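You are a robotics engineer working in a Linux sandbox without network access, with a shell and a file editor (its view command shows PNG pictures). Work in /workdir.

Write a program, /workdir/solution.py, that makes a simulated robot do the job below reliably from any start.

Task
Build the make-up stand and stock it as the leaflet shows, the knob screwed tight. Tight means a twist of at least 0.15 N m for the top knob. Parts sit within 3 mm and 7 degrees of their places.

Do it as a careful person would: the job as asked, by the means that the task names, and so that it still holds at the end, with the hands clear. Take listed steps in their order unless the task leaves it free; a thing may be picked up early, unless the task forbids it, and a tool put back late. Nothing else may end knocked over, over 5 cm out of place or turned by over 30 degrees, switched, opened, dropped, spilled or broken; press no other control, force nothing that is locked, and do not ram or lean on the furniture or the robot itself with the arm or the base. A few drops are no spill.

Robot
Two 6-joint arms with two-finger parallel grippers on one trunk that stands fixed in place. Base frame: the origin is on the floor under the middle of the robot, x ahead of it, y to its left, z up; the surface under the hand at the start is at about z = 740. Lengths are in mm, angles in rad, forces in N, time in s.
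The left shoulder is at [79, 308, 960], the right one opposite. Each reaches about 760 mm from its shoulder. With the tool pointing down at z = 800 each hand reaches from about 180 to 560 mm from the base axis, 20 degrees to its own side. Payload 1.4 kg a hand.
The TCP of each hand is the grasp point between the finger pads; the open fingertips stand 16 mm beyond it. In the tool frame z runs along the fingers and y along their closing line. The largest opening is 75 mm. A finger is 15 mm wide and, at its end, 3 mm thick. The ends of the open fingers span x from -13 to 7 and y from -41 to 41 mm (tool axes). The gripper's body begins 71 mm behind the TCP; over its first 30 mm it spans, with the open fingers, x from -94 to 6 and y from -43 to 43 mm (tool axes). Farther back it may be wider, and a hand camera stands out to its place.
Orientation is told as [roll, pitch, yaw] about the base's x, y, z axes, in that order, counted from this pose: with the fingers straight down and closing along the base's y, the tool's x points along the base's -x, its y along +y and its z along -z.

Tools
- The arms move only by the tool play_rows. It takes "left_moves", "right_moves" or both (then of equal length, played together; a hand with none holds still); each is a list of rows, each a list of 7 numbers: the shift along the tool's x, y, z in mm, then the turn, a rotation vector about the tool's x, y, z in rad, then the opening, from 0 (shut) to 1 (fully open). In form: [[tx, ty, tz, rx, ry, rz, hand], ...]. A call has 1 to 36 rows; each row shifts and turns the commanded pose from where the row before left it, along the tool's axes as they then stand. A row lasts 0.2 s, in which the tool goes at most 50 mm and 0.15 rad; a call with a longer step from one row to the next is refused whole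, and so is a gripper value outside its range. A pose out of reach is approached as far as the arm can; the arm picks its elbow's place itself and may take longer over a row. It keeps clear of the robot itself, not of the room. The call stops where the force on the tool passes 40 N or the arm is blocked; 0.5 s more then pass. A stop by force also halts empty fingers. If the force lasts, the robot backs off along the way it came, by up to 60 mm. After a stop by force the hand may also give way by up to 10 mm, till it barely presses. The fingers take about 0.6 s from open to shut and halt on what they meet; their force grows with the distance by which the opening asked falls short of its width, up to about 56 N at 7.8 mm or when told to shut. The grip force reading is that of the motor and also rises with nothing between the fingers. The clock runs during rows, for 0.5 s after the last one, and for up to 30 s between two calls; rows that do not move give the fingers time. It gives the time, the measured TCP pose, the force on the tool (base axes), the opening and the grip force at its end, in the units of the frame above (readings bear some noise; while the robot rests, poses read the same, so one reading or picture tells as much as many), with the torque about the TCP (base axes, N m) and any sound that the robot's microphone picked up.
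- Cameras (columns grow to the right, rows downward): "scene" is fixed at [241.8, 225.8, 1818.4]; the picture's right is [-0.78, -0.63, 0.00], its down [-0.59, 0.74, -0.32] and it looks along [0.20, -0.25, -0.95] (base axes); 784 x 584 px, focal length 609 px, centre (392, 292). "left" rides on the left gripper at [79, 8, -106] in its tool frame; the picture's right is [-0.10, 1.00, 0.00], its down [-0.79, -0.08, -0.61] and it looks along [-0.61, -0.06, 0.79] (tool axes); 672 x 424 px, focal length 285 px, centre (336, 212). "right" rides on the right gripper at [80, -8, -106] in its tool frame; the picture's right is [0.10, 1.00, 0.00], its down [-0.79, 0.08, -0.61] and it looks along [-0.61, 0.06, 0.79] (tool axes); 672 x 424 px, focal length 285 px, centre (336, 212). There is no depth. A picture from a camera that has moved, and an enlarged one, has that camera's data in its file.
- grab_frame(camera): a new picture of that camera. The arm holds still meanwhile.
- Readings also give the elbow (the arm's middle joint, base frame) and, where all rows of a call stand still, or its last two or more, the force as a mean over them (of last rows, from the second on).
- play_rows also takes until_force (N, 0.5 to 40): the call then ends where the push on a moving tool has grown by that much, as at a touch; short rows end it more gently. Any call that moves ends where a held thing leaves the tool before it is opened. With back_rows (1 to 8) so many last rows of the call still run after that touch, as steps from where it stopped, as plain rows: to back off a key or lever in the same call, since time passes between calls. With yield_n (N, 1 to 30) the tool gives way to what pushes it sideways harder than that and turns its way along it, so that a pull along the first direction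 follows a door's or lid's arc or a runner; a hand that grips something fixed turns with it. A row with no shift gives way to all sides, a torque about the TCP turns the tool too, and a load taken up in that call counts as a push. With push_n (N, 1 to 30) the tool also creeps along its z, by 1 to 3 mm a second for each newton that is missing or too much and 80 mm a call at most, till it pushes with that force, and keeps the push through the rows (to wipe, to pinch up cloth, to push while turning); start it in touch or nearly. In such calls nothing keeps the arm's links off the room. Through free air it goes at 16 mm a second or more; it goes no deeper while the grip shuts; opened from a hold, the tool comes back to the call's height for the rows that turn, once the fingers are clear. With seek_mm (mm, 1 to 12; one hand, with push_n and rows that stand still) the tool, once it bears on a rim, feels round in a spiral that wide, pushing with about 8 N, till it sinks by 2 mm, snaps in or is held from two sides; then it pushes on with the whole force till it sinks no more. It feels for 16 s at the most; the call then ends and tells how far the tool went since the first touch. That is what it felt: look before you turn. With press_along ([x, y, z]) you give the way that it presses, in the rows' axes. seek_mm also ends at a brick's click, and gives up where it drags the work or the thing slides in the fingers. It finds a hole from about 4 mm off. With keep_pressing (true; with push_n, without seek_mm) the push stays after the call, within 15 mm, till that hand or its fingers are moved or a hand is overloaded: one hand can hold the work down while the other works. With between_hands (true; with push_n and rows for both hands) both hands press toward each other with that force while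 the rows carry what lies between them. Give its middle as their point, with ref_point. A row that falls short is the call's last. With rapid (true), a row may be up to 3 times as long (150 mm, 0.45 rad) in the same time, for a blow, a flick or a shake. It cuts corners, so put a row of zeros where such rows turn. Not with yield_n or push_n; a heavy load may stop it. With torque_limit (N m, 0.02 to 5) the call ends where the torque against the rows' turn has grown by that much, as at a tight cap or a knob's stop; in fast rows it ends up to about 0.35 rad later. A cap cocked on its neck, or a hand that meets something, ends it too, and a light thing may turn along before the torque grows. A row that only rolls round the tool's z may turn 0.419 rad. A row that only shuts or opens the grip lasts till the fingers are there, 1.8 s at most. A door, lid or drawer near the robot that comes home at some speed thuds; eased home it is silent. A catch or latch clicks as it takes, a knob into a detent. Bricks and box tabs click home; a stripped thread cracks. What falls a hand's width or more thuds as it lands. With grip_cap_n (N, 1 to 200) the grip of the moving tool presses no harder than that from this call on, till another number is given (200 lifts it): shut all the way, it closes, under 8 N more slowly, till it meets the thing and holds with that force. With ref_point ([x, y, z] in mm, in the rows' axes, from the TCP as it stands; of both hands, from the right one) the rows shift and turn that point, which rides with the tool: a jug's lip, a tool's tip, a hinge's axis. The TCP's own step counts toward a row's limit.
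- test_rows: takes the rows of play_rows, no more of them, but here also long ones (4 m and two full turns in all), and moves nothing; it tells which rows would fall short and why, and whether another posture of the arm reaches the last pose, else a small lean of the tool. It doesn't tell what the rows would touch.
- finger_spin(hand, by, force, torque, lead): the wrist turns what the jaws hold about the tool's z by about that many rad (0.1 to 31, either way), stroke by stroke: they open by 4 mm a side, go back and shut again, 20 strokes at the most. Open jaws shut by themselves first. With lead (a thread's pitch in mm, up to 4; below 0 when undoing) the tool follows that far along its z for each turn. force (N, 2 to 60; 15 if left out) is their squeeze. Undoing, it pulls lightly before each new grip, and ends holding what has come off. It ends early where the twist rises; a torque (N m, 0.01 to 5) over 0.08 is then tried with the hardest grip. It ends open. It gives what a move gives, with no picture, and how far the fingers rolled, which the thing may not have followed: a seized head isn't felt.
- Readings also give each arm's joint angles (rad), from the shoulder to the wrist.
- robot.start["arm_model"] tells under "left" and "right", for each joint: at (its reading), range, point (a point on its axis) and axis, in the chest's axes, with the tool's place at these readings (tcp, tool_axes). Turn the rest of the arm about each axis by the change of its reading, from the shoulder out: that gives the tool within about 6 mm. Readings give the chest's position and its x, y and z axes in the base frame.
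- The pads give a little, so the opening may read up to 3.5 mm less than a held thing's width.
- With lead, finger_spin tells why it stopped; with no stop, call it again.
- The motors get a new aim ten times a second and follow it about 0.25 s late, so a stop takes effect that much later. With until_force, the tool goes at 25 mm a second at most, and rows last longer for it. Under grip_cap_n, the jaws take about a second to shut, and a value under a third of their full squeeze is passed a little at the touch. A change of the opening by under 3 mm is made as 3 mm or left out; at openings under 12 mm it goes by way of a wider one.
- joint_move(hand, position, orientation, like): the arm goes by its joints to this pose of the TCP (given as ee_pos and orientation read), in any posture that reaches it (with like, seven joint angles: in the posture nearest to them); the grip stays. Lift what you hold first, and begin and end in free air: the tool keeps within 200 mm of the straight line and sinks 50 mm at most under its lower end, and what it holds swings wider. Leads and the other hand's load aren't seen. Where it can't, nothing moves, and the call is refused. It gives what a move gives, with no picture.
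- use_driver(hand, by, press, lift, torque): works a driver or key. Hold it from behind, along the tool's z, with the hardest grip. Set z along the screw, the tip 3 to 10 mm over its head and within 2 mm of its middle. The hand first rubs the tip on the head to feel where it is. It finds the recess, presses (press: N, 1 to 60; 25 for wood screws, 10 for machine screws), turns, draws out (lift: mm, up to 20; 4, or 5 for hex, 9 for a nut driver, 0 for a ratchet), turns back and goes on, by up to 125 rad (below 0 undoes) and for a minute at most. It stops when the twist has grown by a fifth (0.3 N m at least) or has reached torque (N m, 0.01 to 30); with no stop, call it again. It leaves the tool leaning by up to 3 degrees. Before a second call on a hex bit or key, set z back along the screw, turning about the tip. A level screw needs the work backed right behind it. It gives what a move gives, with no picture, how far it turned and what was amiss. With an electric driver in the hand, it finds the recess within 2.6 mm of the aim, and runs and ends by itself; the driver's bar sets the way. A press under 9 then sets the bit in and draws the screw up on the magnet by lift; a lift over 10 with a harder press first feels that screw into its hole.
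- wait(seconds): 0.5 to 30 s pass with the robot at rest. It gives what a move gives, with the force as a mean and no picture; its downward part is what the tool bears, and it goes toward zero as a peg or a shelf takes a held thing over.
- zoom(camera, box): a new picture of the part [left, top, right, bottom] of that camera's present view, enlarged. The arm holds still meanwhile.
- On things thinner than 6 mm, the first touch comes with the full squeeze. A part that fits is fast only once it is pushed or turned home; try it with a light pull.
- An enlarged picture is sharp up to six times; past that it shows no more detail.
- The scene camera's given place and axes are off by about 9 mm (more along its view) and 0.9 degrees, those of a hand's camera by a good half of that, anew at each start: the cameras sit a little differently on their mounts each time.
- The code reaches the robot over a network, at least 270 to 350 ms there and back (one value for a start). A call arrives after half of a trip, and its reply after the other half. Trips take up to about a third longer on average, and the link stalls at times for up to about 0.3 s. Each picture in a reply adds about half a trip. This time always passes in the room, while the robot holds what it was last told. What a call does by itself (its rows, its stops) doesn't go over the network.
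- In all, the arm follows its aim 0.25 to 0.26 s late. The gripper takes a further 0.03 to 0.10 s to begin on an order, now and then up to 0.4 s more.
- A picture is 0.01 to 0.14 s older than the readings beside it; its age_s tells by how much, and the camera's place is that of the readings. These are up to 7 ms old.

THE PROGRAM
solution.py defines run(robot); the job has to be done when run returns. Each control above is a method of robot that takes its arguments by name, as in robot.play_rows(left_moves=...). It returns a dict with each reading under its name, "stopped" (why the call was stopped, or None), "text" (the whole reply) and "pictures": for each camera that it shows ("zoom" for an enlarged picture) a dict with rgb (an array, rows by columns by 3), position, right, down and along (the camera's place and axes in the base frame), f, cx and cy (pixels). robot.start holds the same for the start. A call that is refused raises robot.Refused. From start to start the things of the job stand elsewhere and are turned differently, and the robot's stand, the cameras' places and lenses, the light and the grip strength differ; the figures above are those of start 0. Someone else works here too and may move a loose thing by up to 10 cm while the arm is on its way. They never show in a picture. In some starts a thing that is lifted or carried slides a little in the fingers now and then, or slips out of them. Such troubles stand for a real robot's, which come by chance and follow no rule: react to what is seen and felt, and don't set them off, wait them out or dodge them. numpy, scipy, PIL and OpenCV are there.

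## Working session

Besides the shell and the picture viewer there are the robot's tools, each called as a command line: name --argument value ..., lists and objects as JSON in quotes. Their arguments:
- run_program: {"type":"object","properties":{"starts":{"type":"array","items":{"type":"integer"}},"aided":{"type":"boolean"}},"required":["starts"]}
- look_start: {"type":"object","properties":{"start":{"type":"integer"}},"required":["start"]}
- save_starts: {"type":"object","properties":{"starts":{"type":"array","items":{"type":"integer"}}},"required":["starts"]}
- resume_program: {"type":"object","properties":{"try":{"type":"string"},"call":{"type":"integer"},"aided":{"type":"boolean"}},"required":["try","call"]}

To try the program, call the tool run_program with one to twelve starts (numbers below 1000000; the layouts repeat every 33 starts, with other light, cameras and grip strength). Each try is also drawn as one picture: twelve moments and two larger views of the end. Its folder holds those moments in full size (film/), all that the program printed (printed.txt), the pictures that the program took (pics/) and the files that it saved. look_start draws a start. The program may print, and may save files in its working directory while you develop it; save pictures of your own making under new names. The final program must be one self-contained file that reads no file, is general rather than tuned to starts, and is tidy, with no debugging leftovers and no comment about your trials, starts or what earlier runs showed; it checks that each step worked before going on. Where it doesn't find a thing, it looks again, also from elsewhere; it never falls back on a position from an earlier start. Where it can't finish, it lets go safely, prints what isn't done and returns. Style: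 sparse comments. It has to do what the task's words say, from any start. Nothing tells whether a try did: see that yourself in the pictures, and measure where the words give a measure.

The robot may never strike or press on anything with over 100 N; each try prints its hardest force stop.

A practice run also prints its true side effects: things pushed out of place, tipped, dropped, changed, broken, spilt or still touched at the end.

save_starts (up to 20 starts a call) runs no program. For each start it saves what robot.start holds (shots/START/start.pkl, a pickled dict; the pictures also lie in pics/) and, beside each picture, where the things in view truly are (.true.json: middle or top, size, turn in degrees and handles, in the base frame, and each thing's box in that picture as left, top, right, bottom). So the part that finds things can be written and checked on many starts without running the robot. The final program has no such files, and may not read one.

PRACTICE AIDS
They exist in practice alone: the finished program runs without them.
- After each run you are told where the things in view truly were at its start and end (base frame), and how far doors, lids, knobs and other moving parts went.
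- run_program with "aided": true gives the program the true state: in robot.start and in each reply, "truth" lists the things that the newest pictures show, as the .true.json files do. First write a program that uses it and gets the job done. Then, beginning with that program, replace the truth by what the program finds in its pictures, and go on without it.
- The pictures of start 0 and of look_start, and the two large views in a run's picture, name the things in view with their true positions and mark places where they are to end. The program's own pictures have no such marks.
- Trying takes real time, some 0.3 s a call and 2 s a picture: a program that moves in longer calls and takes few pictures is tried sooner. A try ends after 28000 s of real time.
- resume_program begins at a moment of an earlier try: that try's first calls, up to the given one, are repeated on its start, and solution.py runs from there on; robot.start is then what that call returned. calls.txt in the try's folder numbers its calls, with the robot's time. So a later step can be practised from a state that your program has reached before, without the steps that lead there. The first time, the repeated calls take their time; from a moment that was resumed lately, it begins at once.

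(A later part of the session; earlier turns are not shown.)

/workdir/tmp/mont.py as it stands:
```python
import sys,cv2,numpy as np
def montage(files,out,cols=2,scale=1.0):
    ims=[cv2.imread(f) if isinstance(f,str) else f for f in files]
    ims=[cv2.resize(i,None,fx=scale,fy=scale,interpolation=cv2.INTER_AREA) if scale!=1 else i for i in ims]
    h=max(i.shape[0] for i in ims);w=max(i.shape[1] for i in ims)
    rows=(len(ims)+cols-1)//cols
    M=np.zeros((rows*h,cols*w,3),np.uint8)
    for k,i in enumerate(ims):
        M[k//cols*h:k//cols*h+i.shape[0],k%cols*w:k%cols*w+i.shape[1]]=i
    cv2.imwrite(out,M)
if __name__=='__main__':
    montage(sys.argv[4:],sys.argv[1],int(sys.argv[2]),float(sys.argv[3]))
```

```bash
cd /workdir && cat src/job.py | tail -n +401
```

```text
    def survey(self):
        """Finds the things; each arm then looks at some of them, which tells how it truly stands."""
        world = self.world
        self.scan()
        for name, kind in (("right", "small tier"), ("left", "large tier")):
            for kind, y, height in ((kind, 220 * SIDE[name], 300), ("base", 0, 190)):
                point = world.one(kind).middle() if world.all(kind) else (520, y, TABLE)
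                if self.inspect(name, point, height) and kind == "base" and world.all(kind):
                    self.glance(self.arms[name], world.one(kind))
        self.search()
        if not all(world.all(kind) for kind in ("base", "large tier", "small tier", "rack")):
            raise Trouble("parts of the stand are not to be found")
        self.plan.mark_ground()
        self.seats = {kind: seats(world, kind) for kind in ORDER}

    def take(self, move):
        world, arm, thing, grasp = self.world, self.arms[move.hand], move.thing, move.grasp
        hold, gap = inv(thing.pose()) @ move.pick, grasp.width + 2 * grasp.spare

        def aim(back):
            return backed(thing.pose() @ hold, back)

        self.go(arm, aim(BACK), gap)
        seen = world.look(world.picture(arm.name))
        self.say("seen", thing in seen, offset(move.pick, aim(0))[:3])
        if thing.missed and not self.glance(arm, thing) and thing.root() not in seen:
            world.lose(thing.root())
            raise Trouble("it is gone")
        if thing.missed > 2:
            world.lose(thing)
            raise Trouble("it is gone")
        if norm(offset(move.pick, aim(0)) * (1, 1, 1, 90, 90, 90 if thing.shape.period else 0)) > 15 \
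                or self.plan.hand_room(aim(np.array([0, 14, 30.0])), gap, [thing]).min() < 0:
            return False
        arm.trim()
        arm.slide(aim(30), pace=8, still=1)
        self.glance(arm, thing)
        if norm(arm.pose()[:3, 3] - aim(30)[:3, 3]) > 15:
            raise Trouble("it has moved")
        arm.trim()
        arm.slide(aim(0), pace=8, still=1)
        for _ in range(3):
            miss = offset(aim(0), arm.pose())
            self.say("at grasp", miss[:3], np.degrees(miss[3:]))
            if norm(miss * (0.8, 1.3, 0.8, 40, 20, 30 if thing.shape.period else 0)) < 2.4:
                break
            arm.trim(0.8)
            arm.slide(aim(11), aim(0), pace=6, still=2)
        before = offset(hold, inv(thing.pose()) @ arm.pose())
        if norm(before[:3]) > 7:
            raise Trouble("the fingers are held up")
        arm.grip(0)
        self.say("gap", arm.hand.gap, "of", grasp.width)
        if not max(grasp.width - 4, 1.5) < arm.hand.gap < grasp.width + 3:
            arm.grip(gap)
            raise Trouble("the grip is amiss")
        thing.reset(arm.hand.tool, inv(nudge(hold, before * (1, 0, 1, 0, 1, 0))), np.zeros(6))
        thing.loosen((1.2, 0.5, 1.2, 0.02, 0.025, 0.02), inv(thing.T))
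        thing.seat, arm.grasp = None, grasp._replace(T=hold)
        arm.withdraw(raised(arm.pose(), LIFT), 7)
        if thing.kind != "base":
            self.glance(arm, thing)
        return True

    def put(self, arm, thing, seat):
        grasp = arm.grasp._replace(T=inv(thing.T))
        score = self.plan.places(thing, arm.name, grasp, seat)[1]
        if score.max() == -np.inf:
            score = self.plan.places(thing, arm.name, arm.grasp, seat)[1]
        if score.max() == -np.inf:
            raise Trouble("there is no room for the hand")
        fittings = [Fitting(self, arm, thing, seat, seat.rest @ turn) for turn in turns(thing.shape)]
        on_post = [f for f in fittings if "tier" in thing.kind and seat.parent and f.off_line() < 8 and f.height() < seat.mouth]
        fitting = on_post[0] if on_post else fittings[score.argmax()]
        if not on_post:
            self.bring(fitting)
        try:
            self.fit(fitting)
        except Trouble:
            if self.holds(arm):
                arm.lead = np.zeros(6)
                arm.slide(raised(arm.pose(), max(seat.mouth + 2 * HOVER - fitting.height(), HOVER)), pace=4)
            raise
        self.let_go(arm, thing, seat)
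        self.say("put", fitting.miss()[:3], np.degrees(fitting.miss()[3:]))
        self.confirm(thing, seat)

    def confirm(self, thing, seat):
        """Checks that a thing is where it was put; in doubt, from other sides."""
        def there():
            return not thing.missed and (not seat.parent or self.claim(thing, seat))

        if seat.parent and not (thing.sure > 0.62 and there()):
            for name in self.circle(thing.middle(), (0.8, -0.8, 0)):
                view = self.world.picture(name, thing.root().middle() + CUBE * (thing.root().size() + 15))
                thing.seat = None
                thing.loosen((2, 1, 3, 0.02, 0.07, 0.02), pose(None, thing.shape.bounds[1] / 2 * UP))
                self.world.look(view, [t for t in self.world.things if t.rides(thing.root())])
                self.say("confirm", "%.2f" % thing.sure, offset(seat.pose(), thing.pose())[:3])
                if thing.sure > 0.62 and there():
                    break
        if thing.root() is not thing and (thing.root().missed or thing.root().lost):
            thing.seat = seat if seat in self.seats[thing.kind] else None
        elif thing.missed or tilt(seat.rest) > 100 * DEG:
            self.world.lose(thing)
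        elif not there():
            thing.attach(None)
            thing.seat = None

    def review(self):
        """Looks after things that are no longer seen in their seats, as long as they can be got at."""
        exposed = ("varnish", "lipstick") if self.done("small tier") else ("panel", "jar")
        base = self.world.one("base")
        for thing in self.world.things:
            if thing.kind in exposed and thing.seat and thing.missed > 1 and not (base.missed or base.lost):
                self.say("review", thing.kind)
                self.confirm(thing, thing.seat)

    def bring(self, fitting):
        """A panel comes down as far from the post as reach and room allow."""
        def possible(out):
            room = self.plan.hand_room(fitting.aim(height, out)[None], round(arm.hand.gap), [thing], self.load(arm))[0]
            return room > 7 and solve(arm.name, fitting.aim(height + 15, out))[1] > 0.02

        def outward():
            return next((x for x in (14, 10, 6, 3) if seat.tipped and possible(x)), 0)

        arm, thing, seat, height = fitting.arm, fitting.thing, fitting.seat, fitting.seat.mouth + HOVER
        if "tier" in thing.kind and seat.parent:
            self.peek(arm, fitting)
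        self.go(arm, fitting.aim(height, outward()), short=True)
        thing.loosen(SLIP, inv(thing.T))
        fitting.look(whole=True)
        if norm(fitting.miss()[:3] - (outward(), 0, height)) > 12:
            arm.trim()
            self.fly(arm, fitting.aim(height, outward()))

    def fit(self, fitting):
        kind, seat = fitting.thing.kind, fitting.seat
        if not seat.parent:
            fitting.line_up(0)
        elif kind == "knob":
            return fitting.thread()
        elif "tier" in kind:
            for top in (seat.mouth, seat.mouth - 15):
                if fitting.height() > top - 12 or fitting.off_line() > 12:
                    fitting.enter(top)
        else:
            fitting.enter(seat.mouth)
        fitting.lower()

    def peek(self, arm, fitting):
        """A tier will hide the stand, so the camera first looks past its rim."""
        tier, base, best = fitting.thing, fitting.seat.parent, []
        hover = fitting.aim(fitting.seat.mouth + HOVER + 15)
        shown = base if tier.kind == "large tier" else self.world.one("large tier")
        for T in pose(None, rz(np.arange(12) * np.pi / 6) @ (115, 0, 0)) @ hover:
            (q, margin), V = solve(arm.name, T), inv(T @ arm.hand.eye.T)
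            if margin > 0.05 and self.plan.room(arm.name, q[None], round(arm.hand.gap), [tier], self.load(arm))[0] > 20:
                edges = seen_edges(self.world.lenses[arm.name], shown.shape, V @ shown.pose(), [(tier.shape, V @ T @ tier.T, 3)])
                best.append((len(edges) - norm(T[:3, 3] - arm.pose()[:3, 3]) / 5, T))
        if best:
            self.go(arm, max(best, key=lambda b: b[0])[1])
            fitting.look(whole=True)

    def let_go(self, arm, thing, seat):
        thing.attach(seat.parent)
        arm.grip(self.plan.opening(arm.pose(), thing, arm.grasp))
        arm.withdraw(backed(arm.pose(), BACK), 9)
        thing.loosen((1, 1, 1.2, 0.02, 0.02, 0.02))
        if seat.parent:
            thing.root().loosen(2 * NUDGED)
        else:
            self.world.ground(thing)
        self.world.look(self.world.picture(arm.name), [t for t in self.world.things if t.rides(thing.root())])

    def shift_stand(self, arm, base, seat):
        """Carries the stand by its post, just clear of the table."""
        start = raised(base.pose(), TABLE - base.pose()[2, 3])
        steps = glide(pose(rz(heading(start)), start[:3, 3]), seat.T, 8) @ inv(base.T)
        arm.trim()
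        arm.slide(*raised(steps, 12), pace=12, still=1)
        arm.trim()
        arm.slide(raised(steps[-1], -1), pace=4)
        arm.lead = np.zeros(6)
        arm.slide(arm.pose(), pace=5, still=1)
        self.let_go(arm, base, seat)

    def set_down(self, arm):
        """Frees the hand: at a clear place if it can, else right where it is."""
        thing = self.held(arm)[0].root()
        stops = [] if thing.kind == "base" else self.plan.stops(thing) + self.plan.beds(thing) * (thing.kind in RESCUES)
        for stop in sorted(stops, key=lambda s: 20 * tilt(s.rest) - self.plan.places(thing, arm.name, arm.grasp, s)[1].max())[:2]:
            with suppress(Trouble):
                if self.holds(arm):
                    self.put(arm, thing, stop)
        if self.holds(arm):
            free = arm.push
            while apply(thing.pose(), thing.shape.skin)[:, 2].min() > TABLE + 1 and arm.push < free + 6 and self.holds(arm):
                arm.slide(raised(arm.pose(), -4), pace=4, still=1)
            self.let_go(arm, thing, Seat(None, thing.pose(), 0))

    def free_hands(self):
        for arm in (self.arms[name] for name in sorted(self.busy)):
            with suppress(Trouble):
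                if self.holds(arm):
                    self.set_down(arm)
            with suppress(Trouble):
                for thing in self.held(arm)[:1]:
                    self.world.lose(thing.root())
                gap = round(min(arm.hand.gap + 8, 75))
                if self.plan.hand_room(arm.pose()[None], gap, ())[0] < 15:
                    arm.grip(gap)
                    arm.withdraw(backed(arm.pose(), 40), 8)
                self.world.look(self.world.picture(arm.name))

    def recover(self):
        """Gets the hands free and clear after a mishap, and looks what has become of the things."""
        self.free_hands()
        with suppress(Trouble):
            self.search(False)
        with suppress(Trouble):
            self.scan()

    def step(self, kind):
        """Makes one move toward getting the things of a kind into their seats."""
        world = self.world
        world.watch_table()
        if any(t.missed > 1 and t.parent is None for t in world.things):
            self.scan()
        things = [t for t in world.all(kind) if t.seat is None and not t.lost]
        if not things or any(t.lost for t in world.things):
            self.search()
            things = [t for t in world.all(kind) if t.seat is None and not t.lost]
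        if world.one("base").lost:
            raise DeadEnd("the stand is not to be found")
        for daring in (0, 10, 20):
            self.plan.daring = daring
            move = things and self.plan.next_move(things, self.free_seats(kind))
            if move:
                break
        else:
            for thing in things:
                self.visit(thing.middle())
            raise DeadEnd("it is out of reach" if things else "it is not to be found")
        self.say("MOVE", move.thing.kind, move.thing.pose()[:2, 3], move.hand, "lean %.0f" % np.degrees(np.pi - tilt(move.grasp.T)),
                 "score %.0f" % move.score, "to", move.seat.pose()[:3, 3])
        self.plan.failed.append(move)
        if self.take(move):
            (self.shift_stand if move.thing.kind == "base" else self.put)(self.arms[move.hand], move.thing, move.seat)
        self.plan.failed.pop()

    def free_seats(self, kind):
        return [s for s in self.seats[kind] if all(t.seat is not s for t in self.world.things)]

    def done(self, kind):
        return bool(self.seats) and not self.free_seats(kind) and (self.tight or kind != "knob")

    def undone(self):
        return [kind for kind in ORDER if not self.done(kind)]

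    def build(self):
        """Works on the first step of the leaflet that is not done, till all are."""
        tries, troubles = Counter(), Counter()
        if not self.seats:
            self.survey()
        while self.undone():
            kind = self.undone()[0]
            tries[kind] += 1
            if tries[kind] > 14 + 4 * len(self.seats[kind]):
                raise Trouble(f"{kind}: it does not stay in its seat")
            self.mark()
            try:
                if self.free_seats(kind):
                    self.step(kind)
                else:
                    Screwing(self).run()
                    self.tight = True
            except Exception as trouble:
                self.say("TROUBLE", trouble)
                print(f"Setback with the {kind}: {str(trouble).split(';')[0]}")
                self.recover()
                troubles[kind] += 3 if isinstance(trouble, DeadEnd) else 1
                if troubles[kind] > 7:
                    raise Trouble(f"{kind}: {trouble}")
            with suppress(Trouble):
                self.review()

    def finish(self):
        for arm in self.arms.values():
            with suppress(Trouble):
                self.park(arm)
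        undone = ", ".join(self.undone())
        print("Not done: " + undone if undone else "The stand is built and stocked, and its knob is tight.")
```

```bash
cd /workdir && head -20 runs/048_start307/printed.txt; ls runs/048_start307/pics | tail -30; tail -50 runs/048_start307/calls.txt | cut -c1-200; cat tmp/v1.py
```

```text
Setback with the panel: it does not go in
Gave up: list index out of range
Traceback (most recent call last):
  File "solution.py", line 2629, in build
    self.step(kind)
    ~~~~~~~~~^^^^^^
  File "solution.py", line 2605, in step
    (self.shift_stand if move.thing.kind == "base" else self.put)(self.arms[move.hand], move.thing, move.seat)
    ~~~~~~~~~~~~~~~~~~~~~~~~~~~~~~~~~~~~~~~~~~~~~~~~~~~~~~~~~~~~~^^^^^^^^^^^^^^^^^^^^^^^^^^^^^^^^^^^^^^^^^^^^^
  File "solution.py", line 2438, in put
    self.fit(fitting)
    ~~~~~~~~^^^^^^^^^
  File "solution.py", line 2506, in fit
    fitting.enter(seat.mouth)
    ~~~~~~~~~~~~~^^^^^^^^^^^^
  File "solution.py", line 2098, in enter
    raise Trouble("it does not go in")
<run_path>.Trouble: it does not go in

During handling of the above exception, another exception occurred:
315_zoom.json
315_zoom.png
317_zoom.json
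317_zoom.png
322_zoom.json
322_zoom.png
324_zoom.json
324_zoom.png
327_zoom.json
327_zoom.png
329_zoom.json
329_zoom.png
333_left.json
333_left.png
337_zoom.json
337_zoom.png
339_zoom.json
339_zoom.png
341_zoom.json
341_zoom.png
344_zoom.json
344_zoom.png
347_left.json
347_left.png
350_zoom.json
350_zoom.png
352_zoom.json
352_zoom.png
353_left.json
353_left.png
263 482.0 s zoom
264 486.0 s play_rows
265 486.4 s zoom
266 489.0 s play_rows
267 491.1 s play_rows
268 491.4 s zoom
269 495.2 s play_rows
270 495.6 s zoom
271 498.6 s play_rows
272 500.9 s play_rows
273 502.9 s play_rows
274 503.3 s zoom
275 505.9 s play_rows
276 507.9 s play_rows
277 508.3 s zoom
278 510.5 s play_rows
279 510.9 s zoom
280 513.5 s play_rows
281 515.5 s play_rows
282 517.6 s play_rows
283 518.0 s zoom
284 520.1 s play_rows
285 520.5 s zoom
286 523.0 s play_rows
287 525.1 s play_rows
288 525.5 s zoom
289 527.9 s play_rows
290 528.2 s zoom
291 530.9 s play_rows
292 533.3 s play_rows
293 541.5 s play_rows
294 541.8 s grab_frame
295 543.7 s play_rows
296 545.6 s play_rows
297 545.9 s zoom
298 548.2 s play_rows
299 548.6 s zoom
300 551.5 s play_rows
301 551.9 s zoom
302 559.5 s play_rows
303 560.8 s play_rows
304 561.1 s zoom
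305 568.7 s play_rows
306 571.1 s play_rows
307 571.4 s grab_frame
308 574.3 s play_rows
309 574.6 s zoom
310 578.9 s play_rows
311 579.2 s zoom
312 579.7 s grab_frame
import sys,glob,json,os,cv2,numpy as np
from mont import montage
run=sys.argv[1];d=f'/workdir/runs/{run}/'
calls=[l.split() for l in open(d+'calls.txt')]
pc=[(int(c[0]),float(c[1])) for c in calls if c[3] in('zoom','grab_frame')]
fs=[f for f in sorted(glob.glob(d+'pics/*.png'),key=lambda f:int(os.path.basename(f).split('_')[0])) if not os.path.basename(f).startswith('000')]
P=[]
for f in fs:
    j=json.load(open(f[:-3]+'json'));P.append((int(os.path.basename(f).split('_')[0]),f,j))
T={p[0]:c for p,c in zip(P,pc)}
def show(sel,out,cols,w=330):
    ims=[]
    for n,f,j in sel:
        im=cv2.imread(f);im=cv2.resize(im,(w,w*im.shape[0]//im.shape[1]),interpolation=cv2.INTER_AREA)
        cv2.putText(im,f"{n} c{T[n][0]} t{T[n][1]:.0f}",(3,14),0,.5,(0,255,255),1);ims.append(im)
    montage(ims,out,cols)
if __name__=='__main__':
    mode,a,b=sys.argv[2],int(sys.argv[3]),int(sys.argv[4]);step=int(sys.argv[5]) if len(sys.argv)>5 else 1
    sel=[p for p in P if a<=p[0]<=b and (mode=='all' or (p[2]['position'][2]>1500)==(mode=='scene'))][::step]
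    print(len(P),len(pc),len(sel),[p[0] for p in sel]);cols=int(sys.argv[6]) if len(sys.argv)>6 else 5;show(sel,'/workdir/tmp/m.png',cols,1600//cols)
```

```bash
cd /workdir && PYTHONPATH=$PYTHONPATH OMP_NUM_THREADS=1 python tmp/v1.py 048_start307 all 300 360 1 5
```

```text
124 124 20 [300, 302, 306, 308, 312, 315, 317, 322, 324, 327, 329, 333, 337, 339, 341, 344, 347, 350, 352, 353]
```

View /workdir/tmp/m.png

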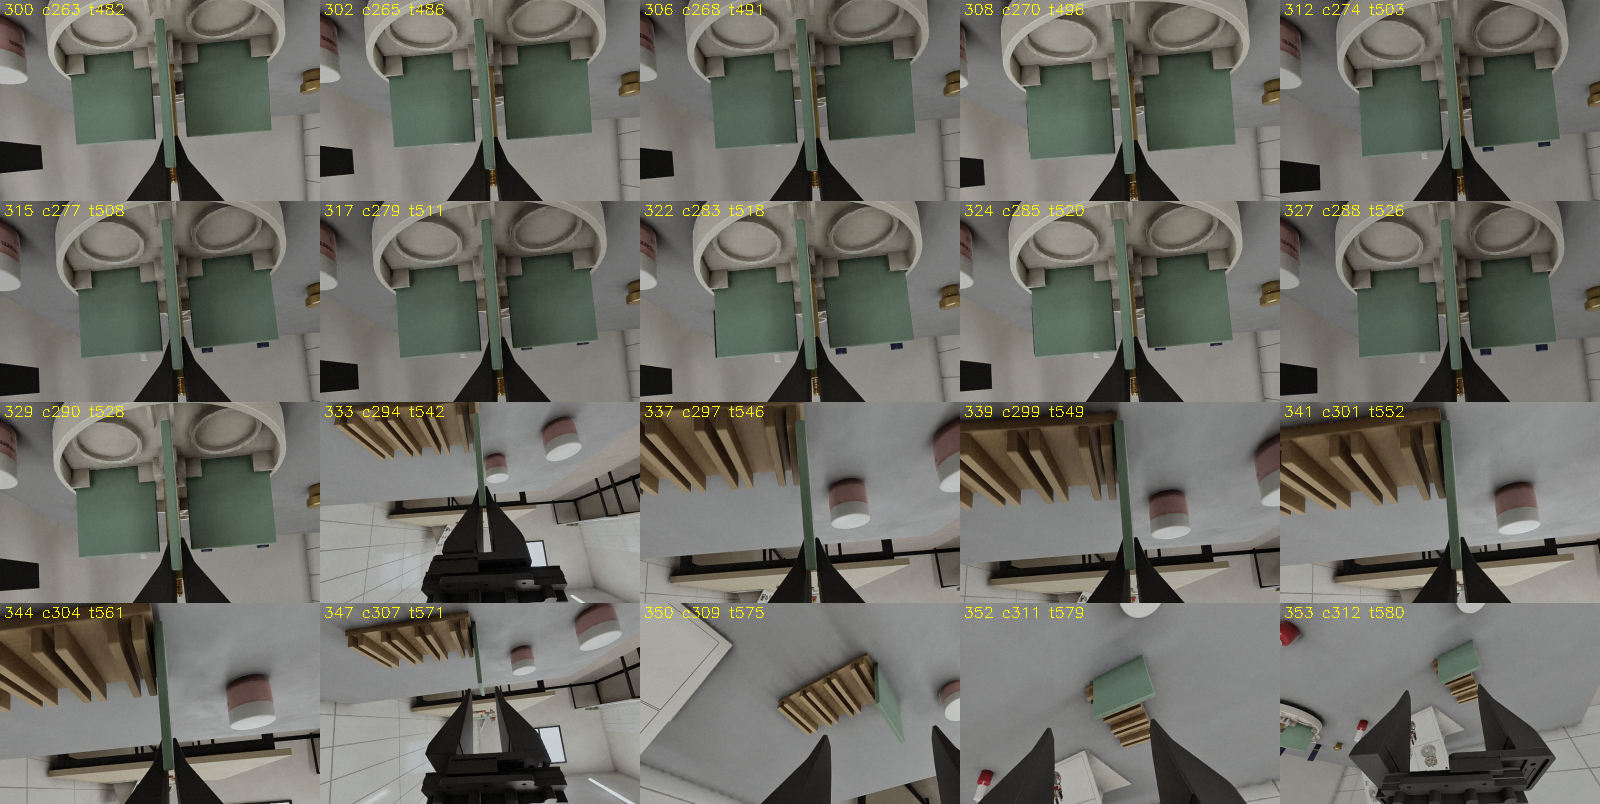

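```bash
cd /workdir; cat src/rig.py; echo $PYTHONPATH
```

```text
"""Development only: logging around the job."""
import pickle,os,time,traceback
import job as J
from job import *
from draw import overlay
np.set_printoptions(precision=1,suppress=True,linewidth=200)
NM={'jar':'night cream jar','varnish':'nail varnish bottle','lipstick':'navy lipstick','panel':'divider panel'}
F=[None];ST={'calls':0,'pics':0,'t':0,'truth':[]}
def log(*a):
    if F[0] is None: F[0]=open('log.txt','w')
    print(*a,file=F[0],flush=True)
class Proxy:
    def __init__(s,robot): s.r=robot;s.start=robot.start;s.Refused=robot.Refused
    def __getstate__(s): return {}
    def __getattr__(s,name):
        if name.startswith('__'): raise AttributeError(name)
        def call(**kw):
            ST['calls']+=1
            try: r=getattr(s.r,name)(**kw)
            except s.Refused as e: log('REFUSED',name,str(e)[:300]);raise
            ST['t']=r.get('time_s',ST['t'])
            if r.get('truth'): ST['truth']=r['truth']
            if name in('grab_frame','zoom'):
                ST['pics']+=1;ST['pic']=list(r['pictures'].values())[0]
            else:
                h=kw.get('hand') or('left' if 'left_moves' in kw else 'right');o={k:np.round(v,2) for k,v in kw.items() if not k.endswith('moves') and name!='joint_move' and k!='hand'}
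                log(f"  c{ST['calls']} t{r['time_s']:.0f} {name[:4]} {h[0]} n{len(kw.get(h+'_moves',()))}",np.array(r[h+'_ee_pos']),'F',np.array(r[h+'_ft_force']),'tz',r[h+'_ft_torque'][2],'gap',r[h+'_finger_gap'],r[h+'_finger_force'],o or '',r['stopped'] or '',*[l for l in r['text'].split('\n') if not l.startswith(('left joints allow','right joints allow','time_s','left_','right_','chest','truth','stopped','stops so far'))])
            return r
        return call
class TWorld(World):
    def view(s,camera,pic):
        v=super().view(camera,pic);v.items=[];v.notes=[];v.n=ST['pics'];v.cam=camera
        os.makedirs('snap',exist_ok=True);keep=s.lenses
        s.lenses={k:type('L',(),{})and None for k in keep}
        pickle.dump((s,camera,{k:x for k,x in pic.items()},v.white,v.grey),open(f'snap/{v.n:03d}.pkl','wb'));s.lenses=keep
        return v
    def trace(s,view,thing,*a):
        if isinstance(thing,str):
            q,tint,score,T=a
            if q>.42 and tint>.3: view.notes.append(f"?{thing[:3]}:{q:.2f}/{tint:.1f}/{score:.2f}")
            return
        shape,T,S,f,screens=a
        if f.count>=15:
            view.items.append((shape,f.T,screens));d=(view.eye.pose()[:3,:3]@(f.T-T)[:3,3])
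            view.notes.append(f"{thing.kind[:3]}{'*' if isinstance(thing.parent,Frame) and not isinstance(thing.parent,Thing) else ''}:{f.quality:.2f}/{f.count}/s{surprise(offset(T,f.T),S):.0f}/d{norm(d):.1f}")
    def flush(s,view):
        if view.notes:
            log(f'  p{view.n}',view.cam,f'f{view.f:.0f}',' '.join(view.notes));view.notes=[]
        im=overlay(view,view.items);im[view.mask>0]=im[view.mask>0]//4*3;os.makedirs('ov',exist_ok=True);cv2.imwrite(f'ov/{view.n:03d}.jpg',im)
    def look(s,view,things=None):
        r=super().look(view,things);s.flush(view);return r
    def discover(s,patches,*a):
        super().discover(patches,*a)
        for v,_,_ in patches: s.flush(v)
J.World=TWorld
def truth_of(thing):
    tr=ST['truth'];tr=tr['things'] if isinstance(tr,dict) else tr
    c=[x for x in tr if x['name']==NM.get(thing.kind,thing.kind)]
    return min(c,key=lambda x:norm(np.array(x['centre'])-thing.middle())) if c else None
class TJob(Job):
    drops=()
    def bring(s,fitting):
        arm,kind=fitting.arm,fitting.thing.kind
        if kind in s.drops:
            s.drops.remove(kind);u=s.rng.uniform(.1,.55)
            def follow(way,clear):
                del arm.follow
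                n=max(2,int(len(way)*u));arm.follow(way[:n],clear[:n])
                s.say('DROP',kind,fitting.thing.middle());arm.grip(min(arm.grasp.width+14,75));arm.play(np.zeros((2,6)));arm.grip(0)
                raise Trouble('practice drop')
            for name in s.busy-{arm.name}: s.park(s.arms[name])
            arm.follow=follow
        super().bring(fitting)
    def say(s,*w):
        log('##',f"c{ST['calls']} t{ST['t']:.0f}",*w)
        if w[0]=='TROUBLE' and not isinstance(w[1],Trouble): log('BUG',traceback.format_exc());print('BUG',w[1])
    def mark(s):
        os.makedirs('ck',exist_ok=True);pickle.dump((s,dict(ST,pic=None)),open(f"ck/{ST['calls']}.pkl",'wb'));log('CHECKPOINT',ST['calls'],'real %.0f'%(time.time()-T0[0]))
T0=[time.time()]
def start(robot,body,resume=None):
    T0[0]=time.time();p=Proxy(robot)
    if resume:
        j,st=pickle.load(open('/workdir/runs/%s/ck/%d.pkl'%resume,'rb'));ST.update(st);j.world.robot=p
        for a in j.arms.values(): a.robot=p
        for t in j.world.things: t.shape=SHAPES[t.kind];t.missed=getattr(t,'missed',0);t.sure=0.
        for k,v in j.seats.items():
            for s in v: s.tipped=k=='panel';s.rest=np.eye(4)
        j.examined=[]
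    else: j=TJob(p)
    try: body(j)
    except Exception: log(traceback.format_exc());print(traceback.format_exc()[-200:])
    for h in j.world.hands.values(): log(h.name,np.degrees(h.joints.x[:9]),h.tool.parent.T[:3,3])
    pickle.dump([(t.kind,t.pose()) for t in j.world.things],open('lay.pkl','wb'))
    print('missing',j.world.missing(),'seated',sum(t.seat is not None for t in j.world.things),'real %.0f'%(time.time()-T0[0]),ST['calls'],ST['pics'])
```

```bash
cd /workdir && ls -t tmp/*.py | head -24; nproc; cat src/arm.py
```

```text
tmp/built_v12.py
tmp/v6.py
tmp/e1.py
tmp/v5.py
tmp/v4.py
tmp/v3.py
tmp/v2.py
tmp/v1.py
tmp/built_v11.py
tmp/u4.py
tmp/u3.py
tmp/u2.py
tmp/u1.py
tmp/s5.py
tmp/stub_drop.py
tmp/s3.py
tmp/s4.py
tmp/s2.py
tmp/build.py
tmp/built_v9.py
tmp/s1.py
tmp/sim.py
tmp/lay.py
tmp/h2.py
2
from contextlib import suppress

from plan import *

SLACK = np.array([0.05, 0.38, 0.28, 0.66, 0.35, 0.4]) * DEG


class Trouble(Exception):
    pass


class Arm:
    """Moves one arm by rows; poses given to it are where the fingers are truly to be."""

    def __init__(self, world, name):
        self.world, self.robot, self.name, self.hand = world, world.robot, name, world.hands[name]
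        self.told, self.synced, self.grasp = self.hand.read, False, None
        self.gap, self.lead, self.push, self.twist = 75.0, np.zeros(6), 0.0, 0.0

    def pose(self):
        return self.hand.tool.pose()

    def reading(self, T):
        """What the joints read when the fingers truly stand at T."""
        joints = self.hand.joints
        q = solve(self.name, T @ inv(self.hand.tool.within(joints)[0]))[0]
        return 2 * q - joints.true(q)

    def command(self, T):
        """The elbow stays a little bent; shoulder and wrist make up for that, so the tool falls short but doesn't sink."""
        q = self.reading(T) + self.lead
        q[1:4] += max(CRANK + 0.06 - q[2], 0) * np.array([-FORE, UPPER + FORE, -UPPER]) / (UPPER + FORE)
        return forward(self.name, np.clip(q, LOW + 0.005, HIGH - 0.005))[-1]

    def lag(self):
        return solve(self.name, self.told)[0] - self.hand.joints.q

    def trim(self, share=1.0):
        """Makes up from now on for what the joints lag behind their command."""
        if self.push > 13:
            raise Trouble("something is in the way")
        self.lead = self.lead + share * (np.clip(self.lag(), -0.07, 0.07) - self.lead)

    def sync(self):
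        """After a stop the commanded pose is known only roughly; this sets it anew."""
        if not self.synced or self.gap and np.abs(self.lag()).max() > 2.2 * DEG:
            T = self.command(self.pose())
            yaw, pitch, roll = Rot.from_matrix(T[:3, :3] @ DOWN).as_euler("ZYX")
            like = np.insert(self.hand.joints.q, 2, 0).tolist()
            with suppress(self.robot.Refused):
                reply = self.robot.joint_move(hand=self.name, position=T[:3, 3].tolist(), orientation=[roll, pitch, yaw], like=like)
                self.world.note(reply)
                self.told, self.synced = T, True

    def play(self, steps):
        for k in range(0, len(steps), 36):
            rows = np.c_[steps[k:k + 36], np.full(len(steps[k:k + 36]), self.gap / 75)]
            try:
                reply = self.robot.play_rows(**{self.name + "_moves": rows.tolist()})
            except self.robot.Refused as refusal:
                raise Trouble(str(refusal))
            self.world.note(reply)
            self.push, self.twist = reply[self.name + "_ft_force"][2], reply[self.name + "_ft_torque"][2]
            for row in rows:
                self.told = nudge(self.told, row[:6])
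            halted = reply["stopped"] or "would meet" in reply["text"] and "the robot is in its own way"
            if halted or "out of reach" in reply["text"]:
                self.told, self.synced = self.hand.read, False
            if halted:
                raise Trouble(halted)

    def slide(self, *targets, pace=10.0, still=0):
        """Goes straight from target to target, by at most pace mm a row."""
        poses = [self.told]
        for T in targets:
            A, B = poses[-1], self.command(T)
            n = int(travel(np.array([A, B]))[0] / pace) + 1
            poses += list(nudge(A, np.outer(np.arange(1, n + 1) / n, offset(A, B))))
        poses = np.array(poses + poses[-1:] * still)
        self.play(offset(poses[:-1], poses[1:]))

    def sidestep(self, T, lag):
        """A short move off the way down, on which the tool trails by lag; joints that turn back get a head start."""
        lead, here = self.lead, self.reading(self.pose())
        down, way = (np.clip((self.reading(U) - here) / (0.3 * DEG), -1, 1) for U in (raised(self.pose(), -9), T))
        self.lead = lead + SLACK * (way - down)
        self.slide(raised(T, -lag), pace=2.5, still=1)
        self.lead = lead

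    def withdraw(self, T, pace):
        """Goes back the way it came; the wrist sticks most, so it gets a head start."""
        self.lead[3] = SLACK[3] * np.clip((self.reading(T)[3] - self.hand.joints.q[3]) / (2 * DEG), -1, 1)
        self.slide(self.pose(), T, pace=pace)

    def follow(self, way, clear):
        """Goes through postures, slowly where there is little room and toward the end."""
        steps = travel(forward(self.name, way)[-1]) + 1e-6
        left = np.cumsum(steps[::-1])[::-1]
        ticks = np.r_[0, np.cumsum(steps / np.clip(np.minimum(clear[1:] + 6, 14 + left / 3), 10, 42))]
        at = np.linspace(0, ticks[-1], int(ticks[-1]) + 2)[1:]
        self.slide(*forward(self.name, np.array([np.interp(at, ticks, q) for q in way.T]).T)[-1], pace=47, still=1)

    def grip(self, gap):
        self.gap = float(np.clip(gap, 0, 75))
        self.play(np.zeros((1, 6)))
```

```bash
cd /workdir && ls runs/048_start307 runs/048_start307/film; python - <<'E'
import cv2,numpy as np,glob
d='runs/048_start307/pics/'
ims=[cv2.resize(cv2.imread(glob.glob(d+f'{n}_*.png')[0]),(800,505)) for n in (302,324,333,339)]
cv2.imwrite('tmp/m.png',np.vstack([np.hstack(ims[:2]),np.hstack(ims[2:])]))
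E
sed -n 1,216p src/shapes.py | grep -n -A28 "^def rack"; grep -n "RACK_SLOTS" src/*.py
```

```text
runs/048_start307:
calls.txt
film
film.png
pics
printed.txt
solution.py

runs/048_start307/film:
00_0s.png
01_48s.png
02_74s.png
03_97s.png
04_125s.png
05_169s.png
06_204s.png
07_256s.png
08_320s.png
09_397s.png
10_491s.png
11_580s.png
128:def rack(full=(), ends=()):
129-    """With panels in the full slots. The given ends of the rails show against the table."""
130-    s = Shape("gold", period=np.pi, soft=0.6)
131-    s.block(4 * UP, (29.8, 70, 4), 0.5)
132-    for y in (slot[1, 3] + side * 6.1 for slot in RACK_SLOTS for side in (-1, 1)):
133-        s.box((0, y, 11), (30, 2.7, 11))
134-        s.ink("light")
135-        for out in (-1, 1):
136-            s.line((-30, y + 2.7 * out, 22), (30, y + 2.7 * out, 22), (0, out, 0), 6)
137-        s.ink("gold")
138-        for x in ends:
139-            s.line((30 * x, y - 2.7, 22), (30 * x, y + 2.7, 22), (x, 0, 0), 2, UP, 0.5)
140-            for out in (-1, 1):
141-                s.line((30 * x, y + 2.7 * out, 14), (30 * x, y + 2.7 * out, 22), (x, 0, 0), 2, (0, out, 0), 0.5)
142-    s.ink("green")
143-    for k in full:
144-        s.block(RACK_SLOTS[k][:3, 3] + 38 * UP, (34.55, 2.4, 38), 1, foot=False)
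145-    return s
146-
147-
148-def leaflet():
149-    s = Shape("light", 1, 2 * np.pi)
150-    R = ry(0.455)
151-    s.box(R @ (10, 0, 152), (10, 208, 156), R)
152-    s.line((0, -270, 0), (0, 270, 0), -R[:, 2], 40)
153-    s.ink("light", 0)
154-    for side in (-1, 1):
155-        s.line(R @ (0, side * 204, -30), R @ (0, side * 204, 330), (0, side, 0), 25)
156-    return s
src/plan.py:355:            return [Seat(rack, slot, 14) for k, slot in enumerate(RACK_SLOTS) if k not in self.world.racked()]
src/shapes.py:124:RACK_SLOTS = [pose(None, (0, 38 * (k - 1.5), 8)) for k in range(4)]
src/shapes.py:132:    for y in (slot[1, 3] + side * 6.1 for slot in RACK_SLOTS for side in (-1, 1)):
src/shapes.py:144:        s.block(RACK_SLOTS[k][:3, 3] + 38 * UP, (34.55, 2.4, 38), 1, foot=False)
src/world.py:513:                        self.things += [Thing(self.filter, "panel", thing, slot, RACKED) for slot in RACK_SLOTS]
```

View /workdir/tmp/m.png

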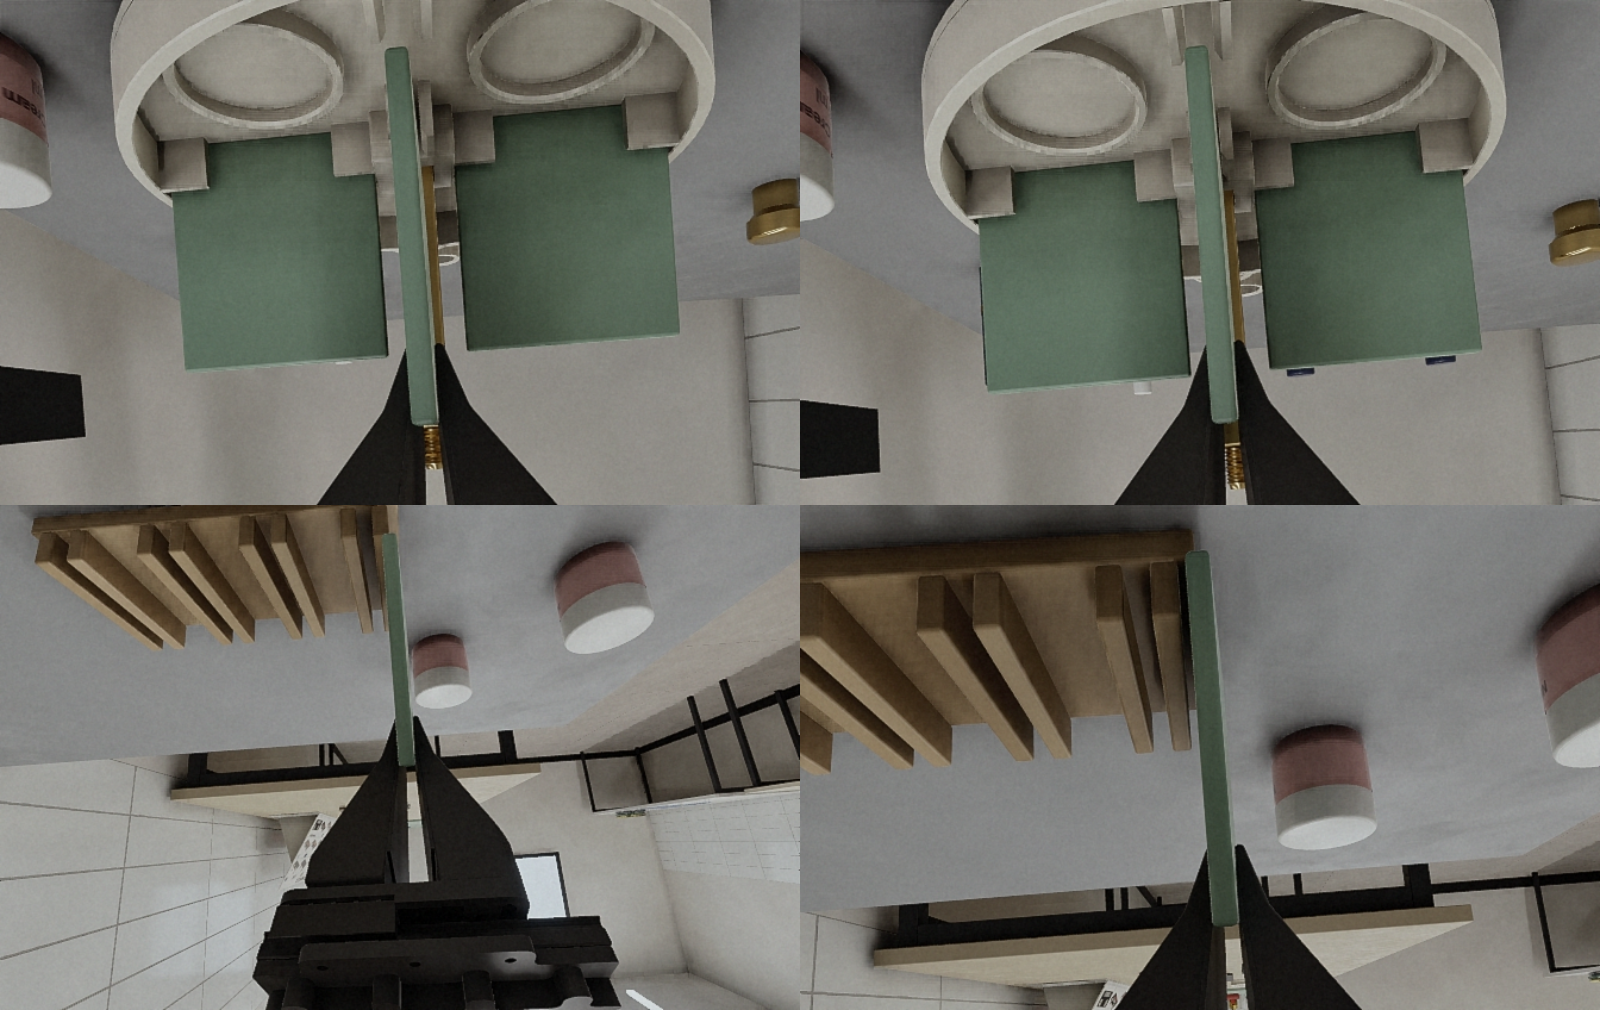

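```bash
cd /workdir && diff tmp/built_v11.py tmp/built_v12.py | cut -c1-170; for d in runs/044_* runs/048_* runs/038_*; do echo "$d $(wc -l < $d/calls.txt) $(grep -h Setback $d/printed.txt | sed 's/Setback with the //' | tr '\n' ';' | cut -c1-150)"; done
```

```text
1812c1812,1814
<         for move in (self.rescue(thing, free) for thing in things if thing.astray()):
---
>         # Other things that have fallen are stood up before a tier goes on, while the stand can still be moved out of the way.
>         early = [t for t in self.world.things if "tier" in things[0].kind and t.kind in RESCUES and not t.lost]
>         for move in (self.rescue(thing, free if thing in things else []) for thing in things + early if thing.astray()):
1902,1904c1904,1907
<         q = np.clip(self.reading(T) + self.lead, LOW + 0.005, HIGH - 0.005)
<         q[2] = max(q[2], CRANK + 0.06)
<         return forward(self.name, q)[-1]
---
>         """The elbow stays a little bent; shoulder and wrist make up for that, so the tool falls short but doesn't sink."""
>         q = self.reading(T) + self.lead
>         q[1:4] += max(CRANK + 0.06 - q[2], 0) * np.array([-FORE, UPPER + FORE, -UPPER]) / (UPPER + FORE)
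>         return forward(self.name, np.clip(q, LOW + 0.005, HIGH - 0.005))[-1]
2478a2482,2484
>         def outward():
>             return next((x for x in (14, 10, 6, 3) if seat.tipped and possible(x)), 0)
> 
2482,2483c2488
<         out = next((x for x in (14, 10, 6, 3) if seat.tipped and possible(x)), 0)
<         self.go(arm, fitting.aim(height, out), short=True)
---
>         self.go(arm, fitting.aim(height, outward()), short=True)
2486c2491
<         if norm(fitting.miss()[:3] - (out, 0, height)) > 12:
---
>         if norm(fitting.miss()[:3] - (outward(), 0, height)) > 12:
2488c2493
<             self.fly(arm, fitting.aim(height, out))
---
>             self.fly(arm, fitting.aim(height, outward()))
2496,2498c2501,2503
<         else:
<             for top in (seat.mouth, seat.mouth - 15) if "tier" in kind else (seat.mouth,):
<                 if fitting.height() > top - 12:
---
>         elif "tier" in kind:
>             for top in (seat.mouth, seat.mouth - 15):
>                 if fitting.height() > top - 12 or fitting.off_line() > 12:
2499a2505,2506
>         else:
>             fitting.enter(seat.mouth)
runs/044_start20 1226 large tier: it is gone;jar: it does not go in;lipstick: it is not to be found;lipstick: it is not to be found;lipstick: it is not to be found;
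runs/044_start21 652 jar: stopped in row 9 (right hand): the held thing left the tool;
runs/044_start22 824 panel: it does not go down;
runs/044_start23 662 
runs/044_start24 695 small tier: stopped in row 5 (right hand): the held thing left the tool;knob: stopped in row 5 (left hand): the held thing left the tool;knob: stopped
runs/044_start25 634 jar: it is gone;
runs/044_start26 609 
runs/044_start27 643 large tier: stopped in row 4 (right hand): the held thing left the tool;varnish: it is out of reach;varnish: it is out of reach;varnish: it is out of 
runs/044_start28 657 
runs/044_start29 598 
runs/044_start30 607 
runs/044_start31 635 
runs/048_start218 700 
runs/048_start225 957 panel: it does not go in;panel: it does not go in;
runs/048_start301 812 panel: it does not go in;
runs/048_start302 735 
runs/048_start303 607 
runs/048_start304 756 large tier: it sticks;small tier: stopped in row 6 (right hand): the held thing left the tool;varnish: it is gone;
runs/048_start305 604 
runs/048_start306 856 panel: the stand is not where it was;lipstick: it is gone;
runs/048_start307 312 panel: it does not go in;
runs/048_start308 598 
runs/048_start309 695 
runs/048_start32 845 panel: it does not go down;panel: it does not go in;knob: the grip is amiss;
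runs/038_start67  
runs/038_start70  
runs/038_start71  
runs/038_start76  
runs/038_start78  
runs/038_start80  
runs/038_start84  
runs/038_start85  bash: runs/038_start67/calls.txt: No such file or directory
grep: runs/038_start67/printed.txt: No such file or directory
bash: runs/038_start70/calls.txt: No such file or directory
grep: runs/038_start70/printed.txt: No such file or directory
bash: runs/038_start71/calls.txt: No such file or directory
grep: runs/038_start71/printed.txt: No such file or directory
bash: runs/038_start76/calls.txt: No such file or directory
grep: runs/038_start76/printed.txt: No such file or directory
bash: runs/038_start78/calls.txt: No such file or directory
grep: runs/038_start78/printed.txt: No such file or directory
bash: runs/038_start80/calls.txt: No such file or directory
grep: runs/038_start80/printed.txt: No such file or directory
bash: runs/038_start84/calls.txt: No such file or directory
grep: runs/038_start84/printed.txt: No such file or directory
bash: runs/038_start85/calls.txt: No such file or directory
grep: runs/038_start85/printed.txt: No such file or directory
```

```bash
cd /workdir && OMP_NUM_THREADS=1 python tmp/v1.py 048_start307 all 222 300 1 6
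```

```text
124 124 27 [223, 225, 228, 230, 235, 237, 238, 240, 242, 249, 251, 255, 262, 264, 267, 270, 273, 275, 281, 283, 285, 287, 289, 292, 295, 297, 300]
```

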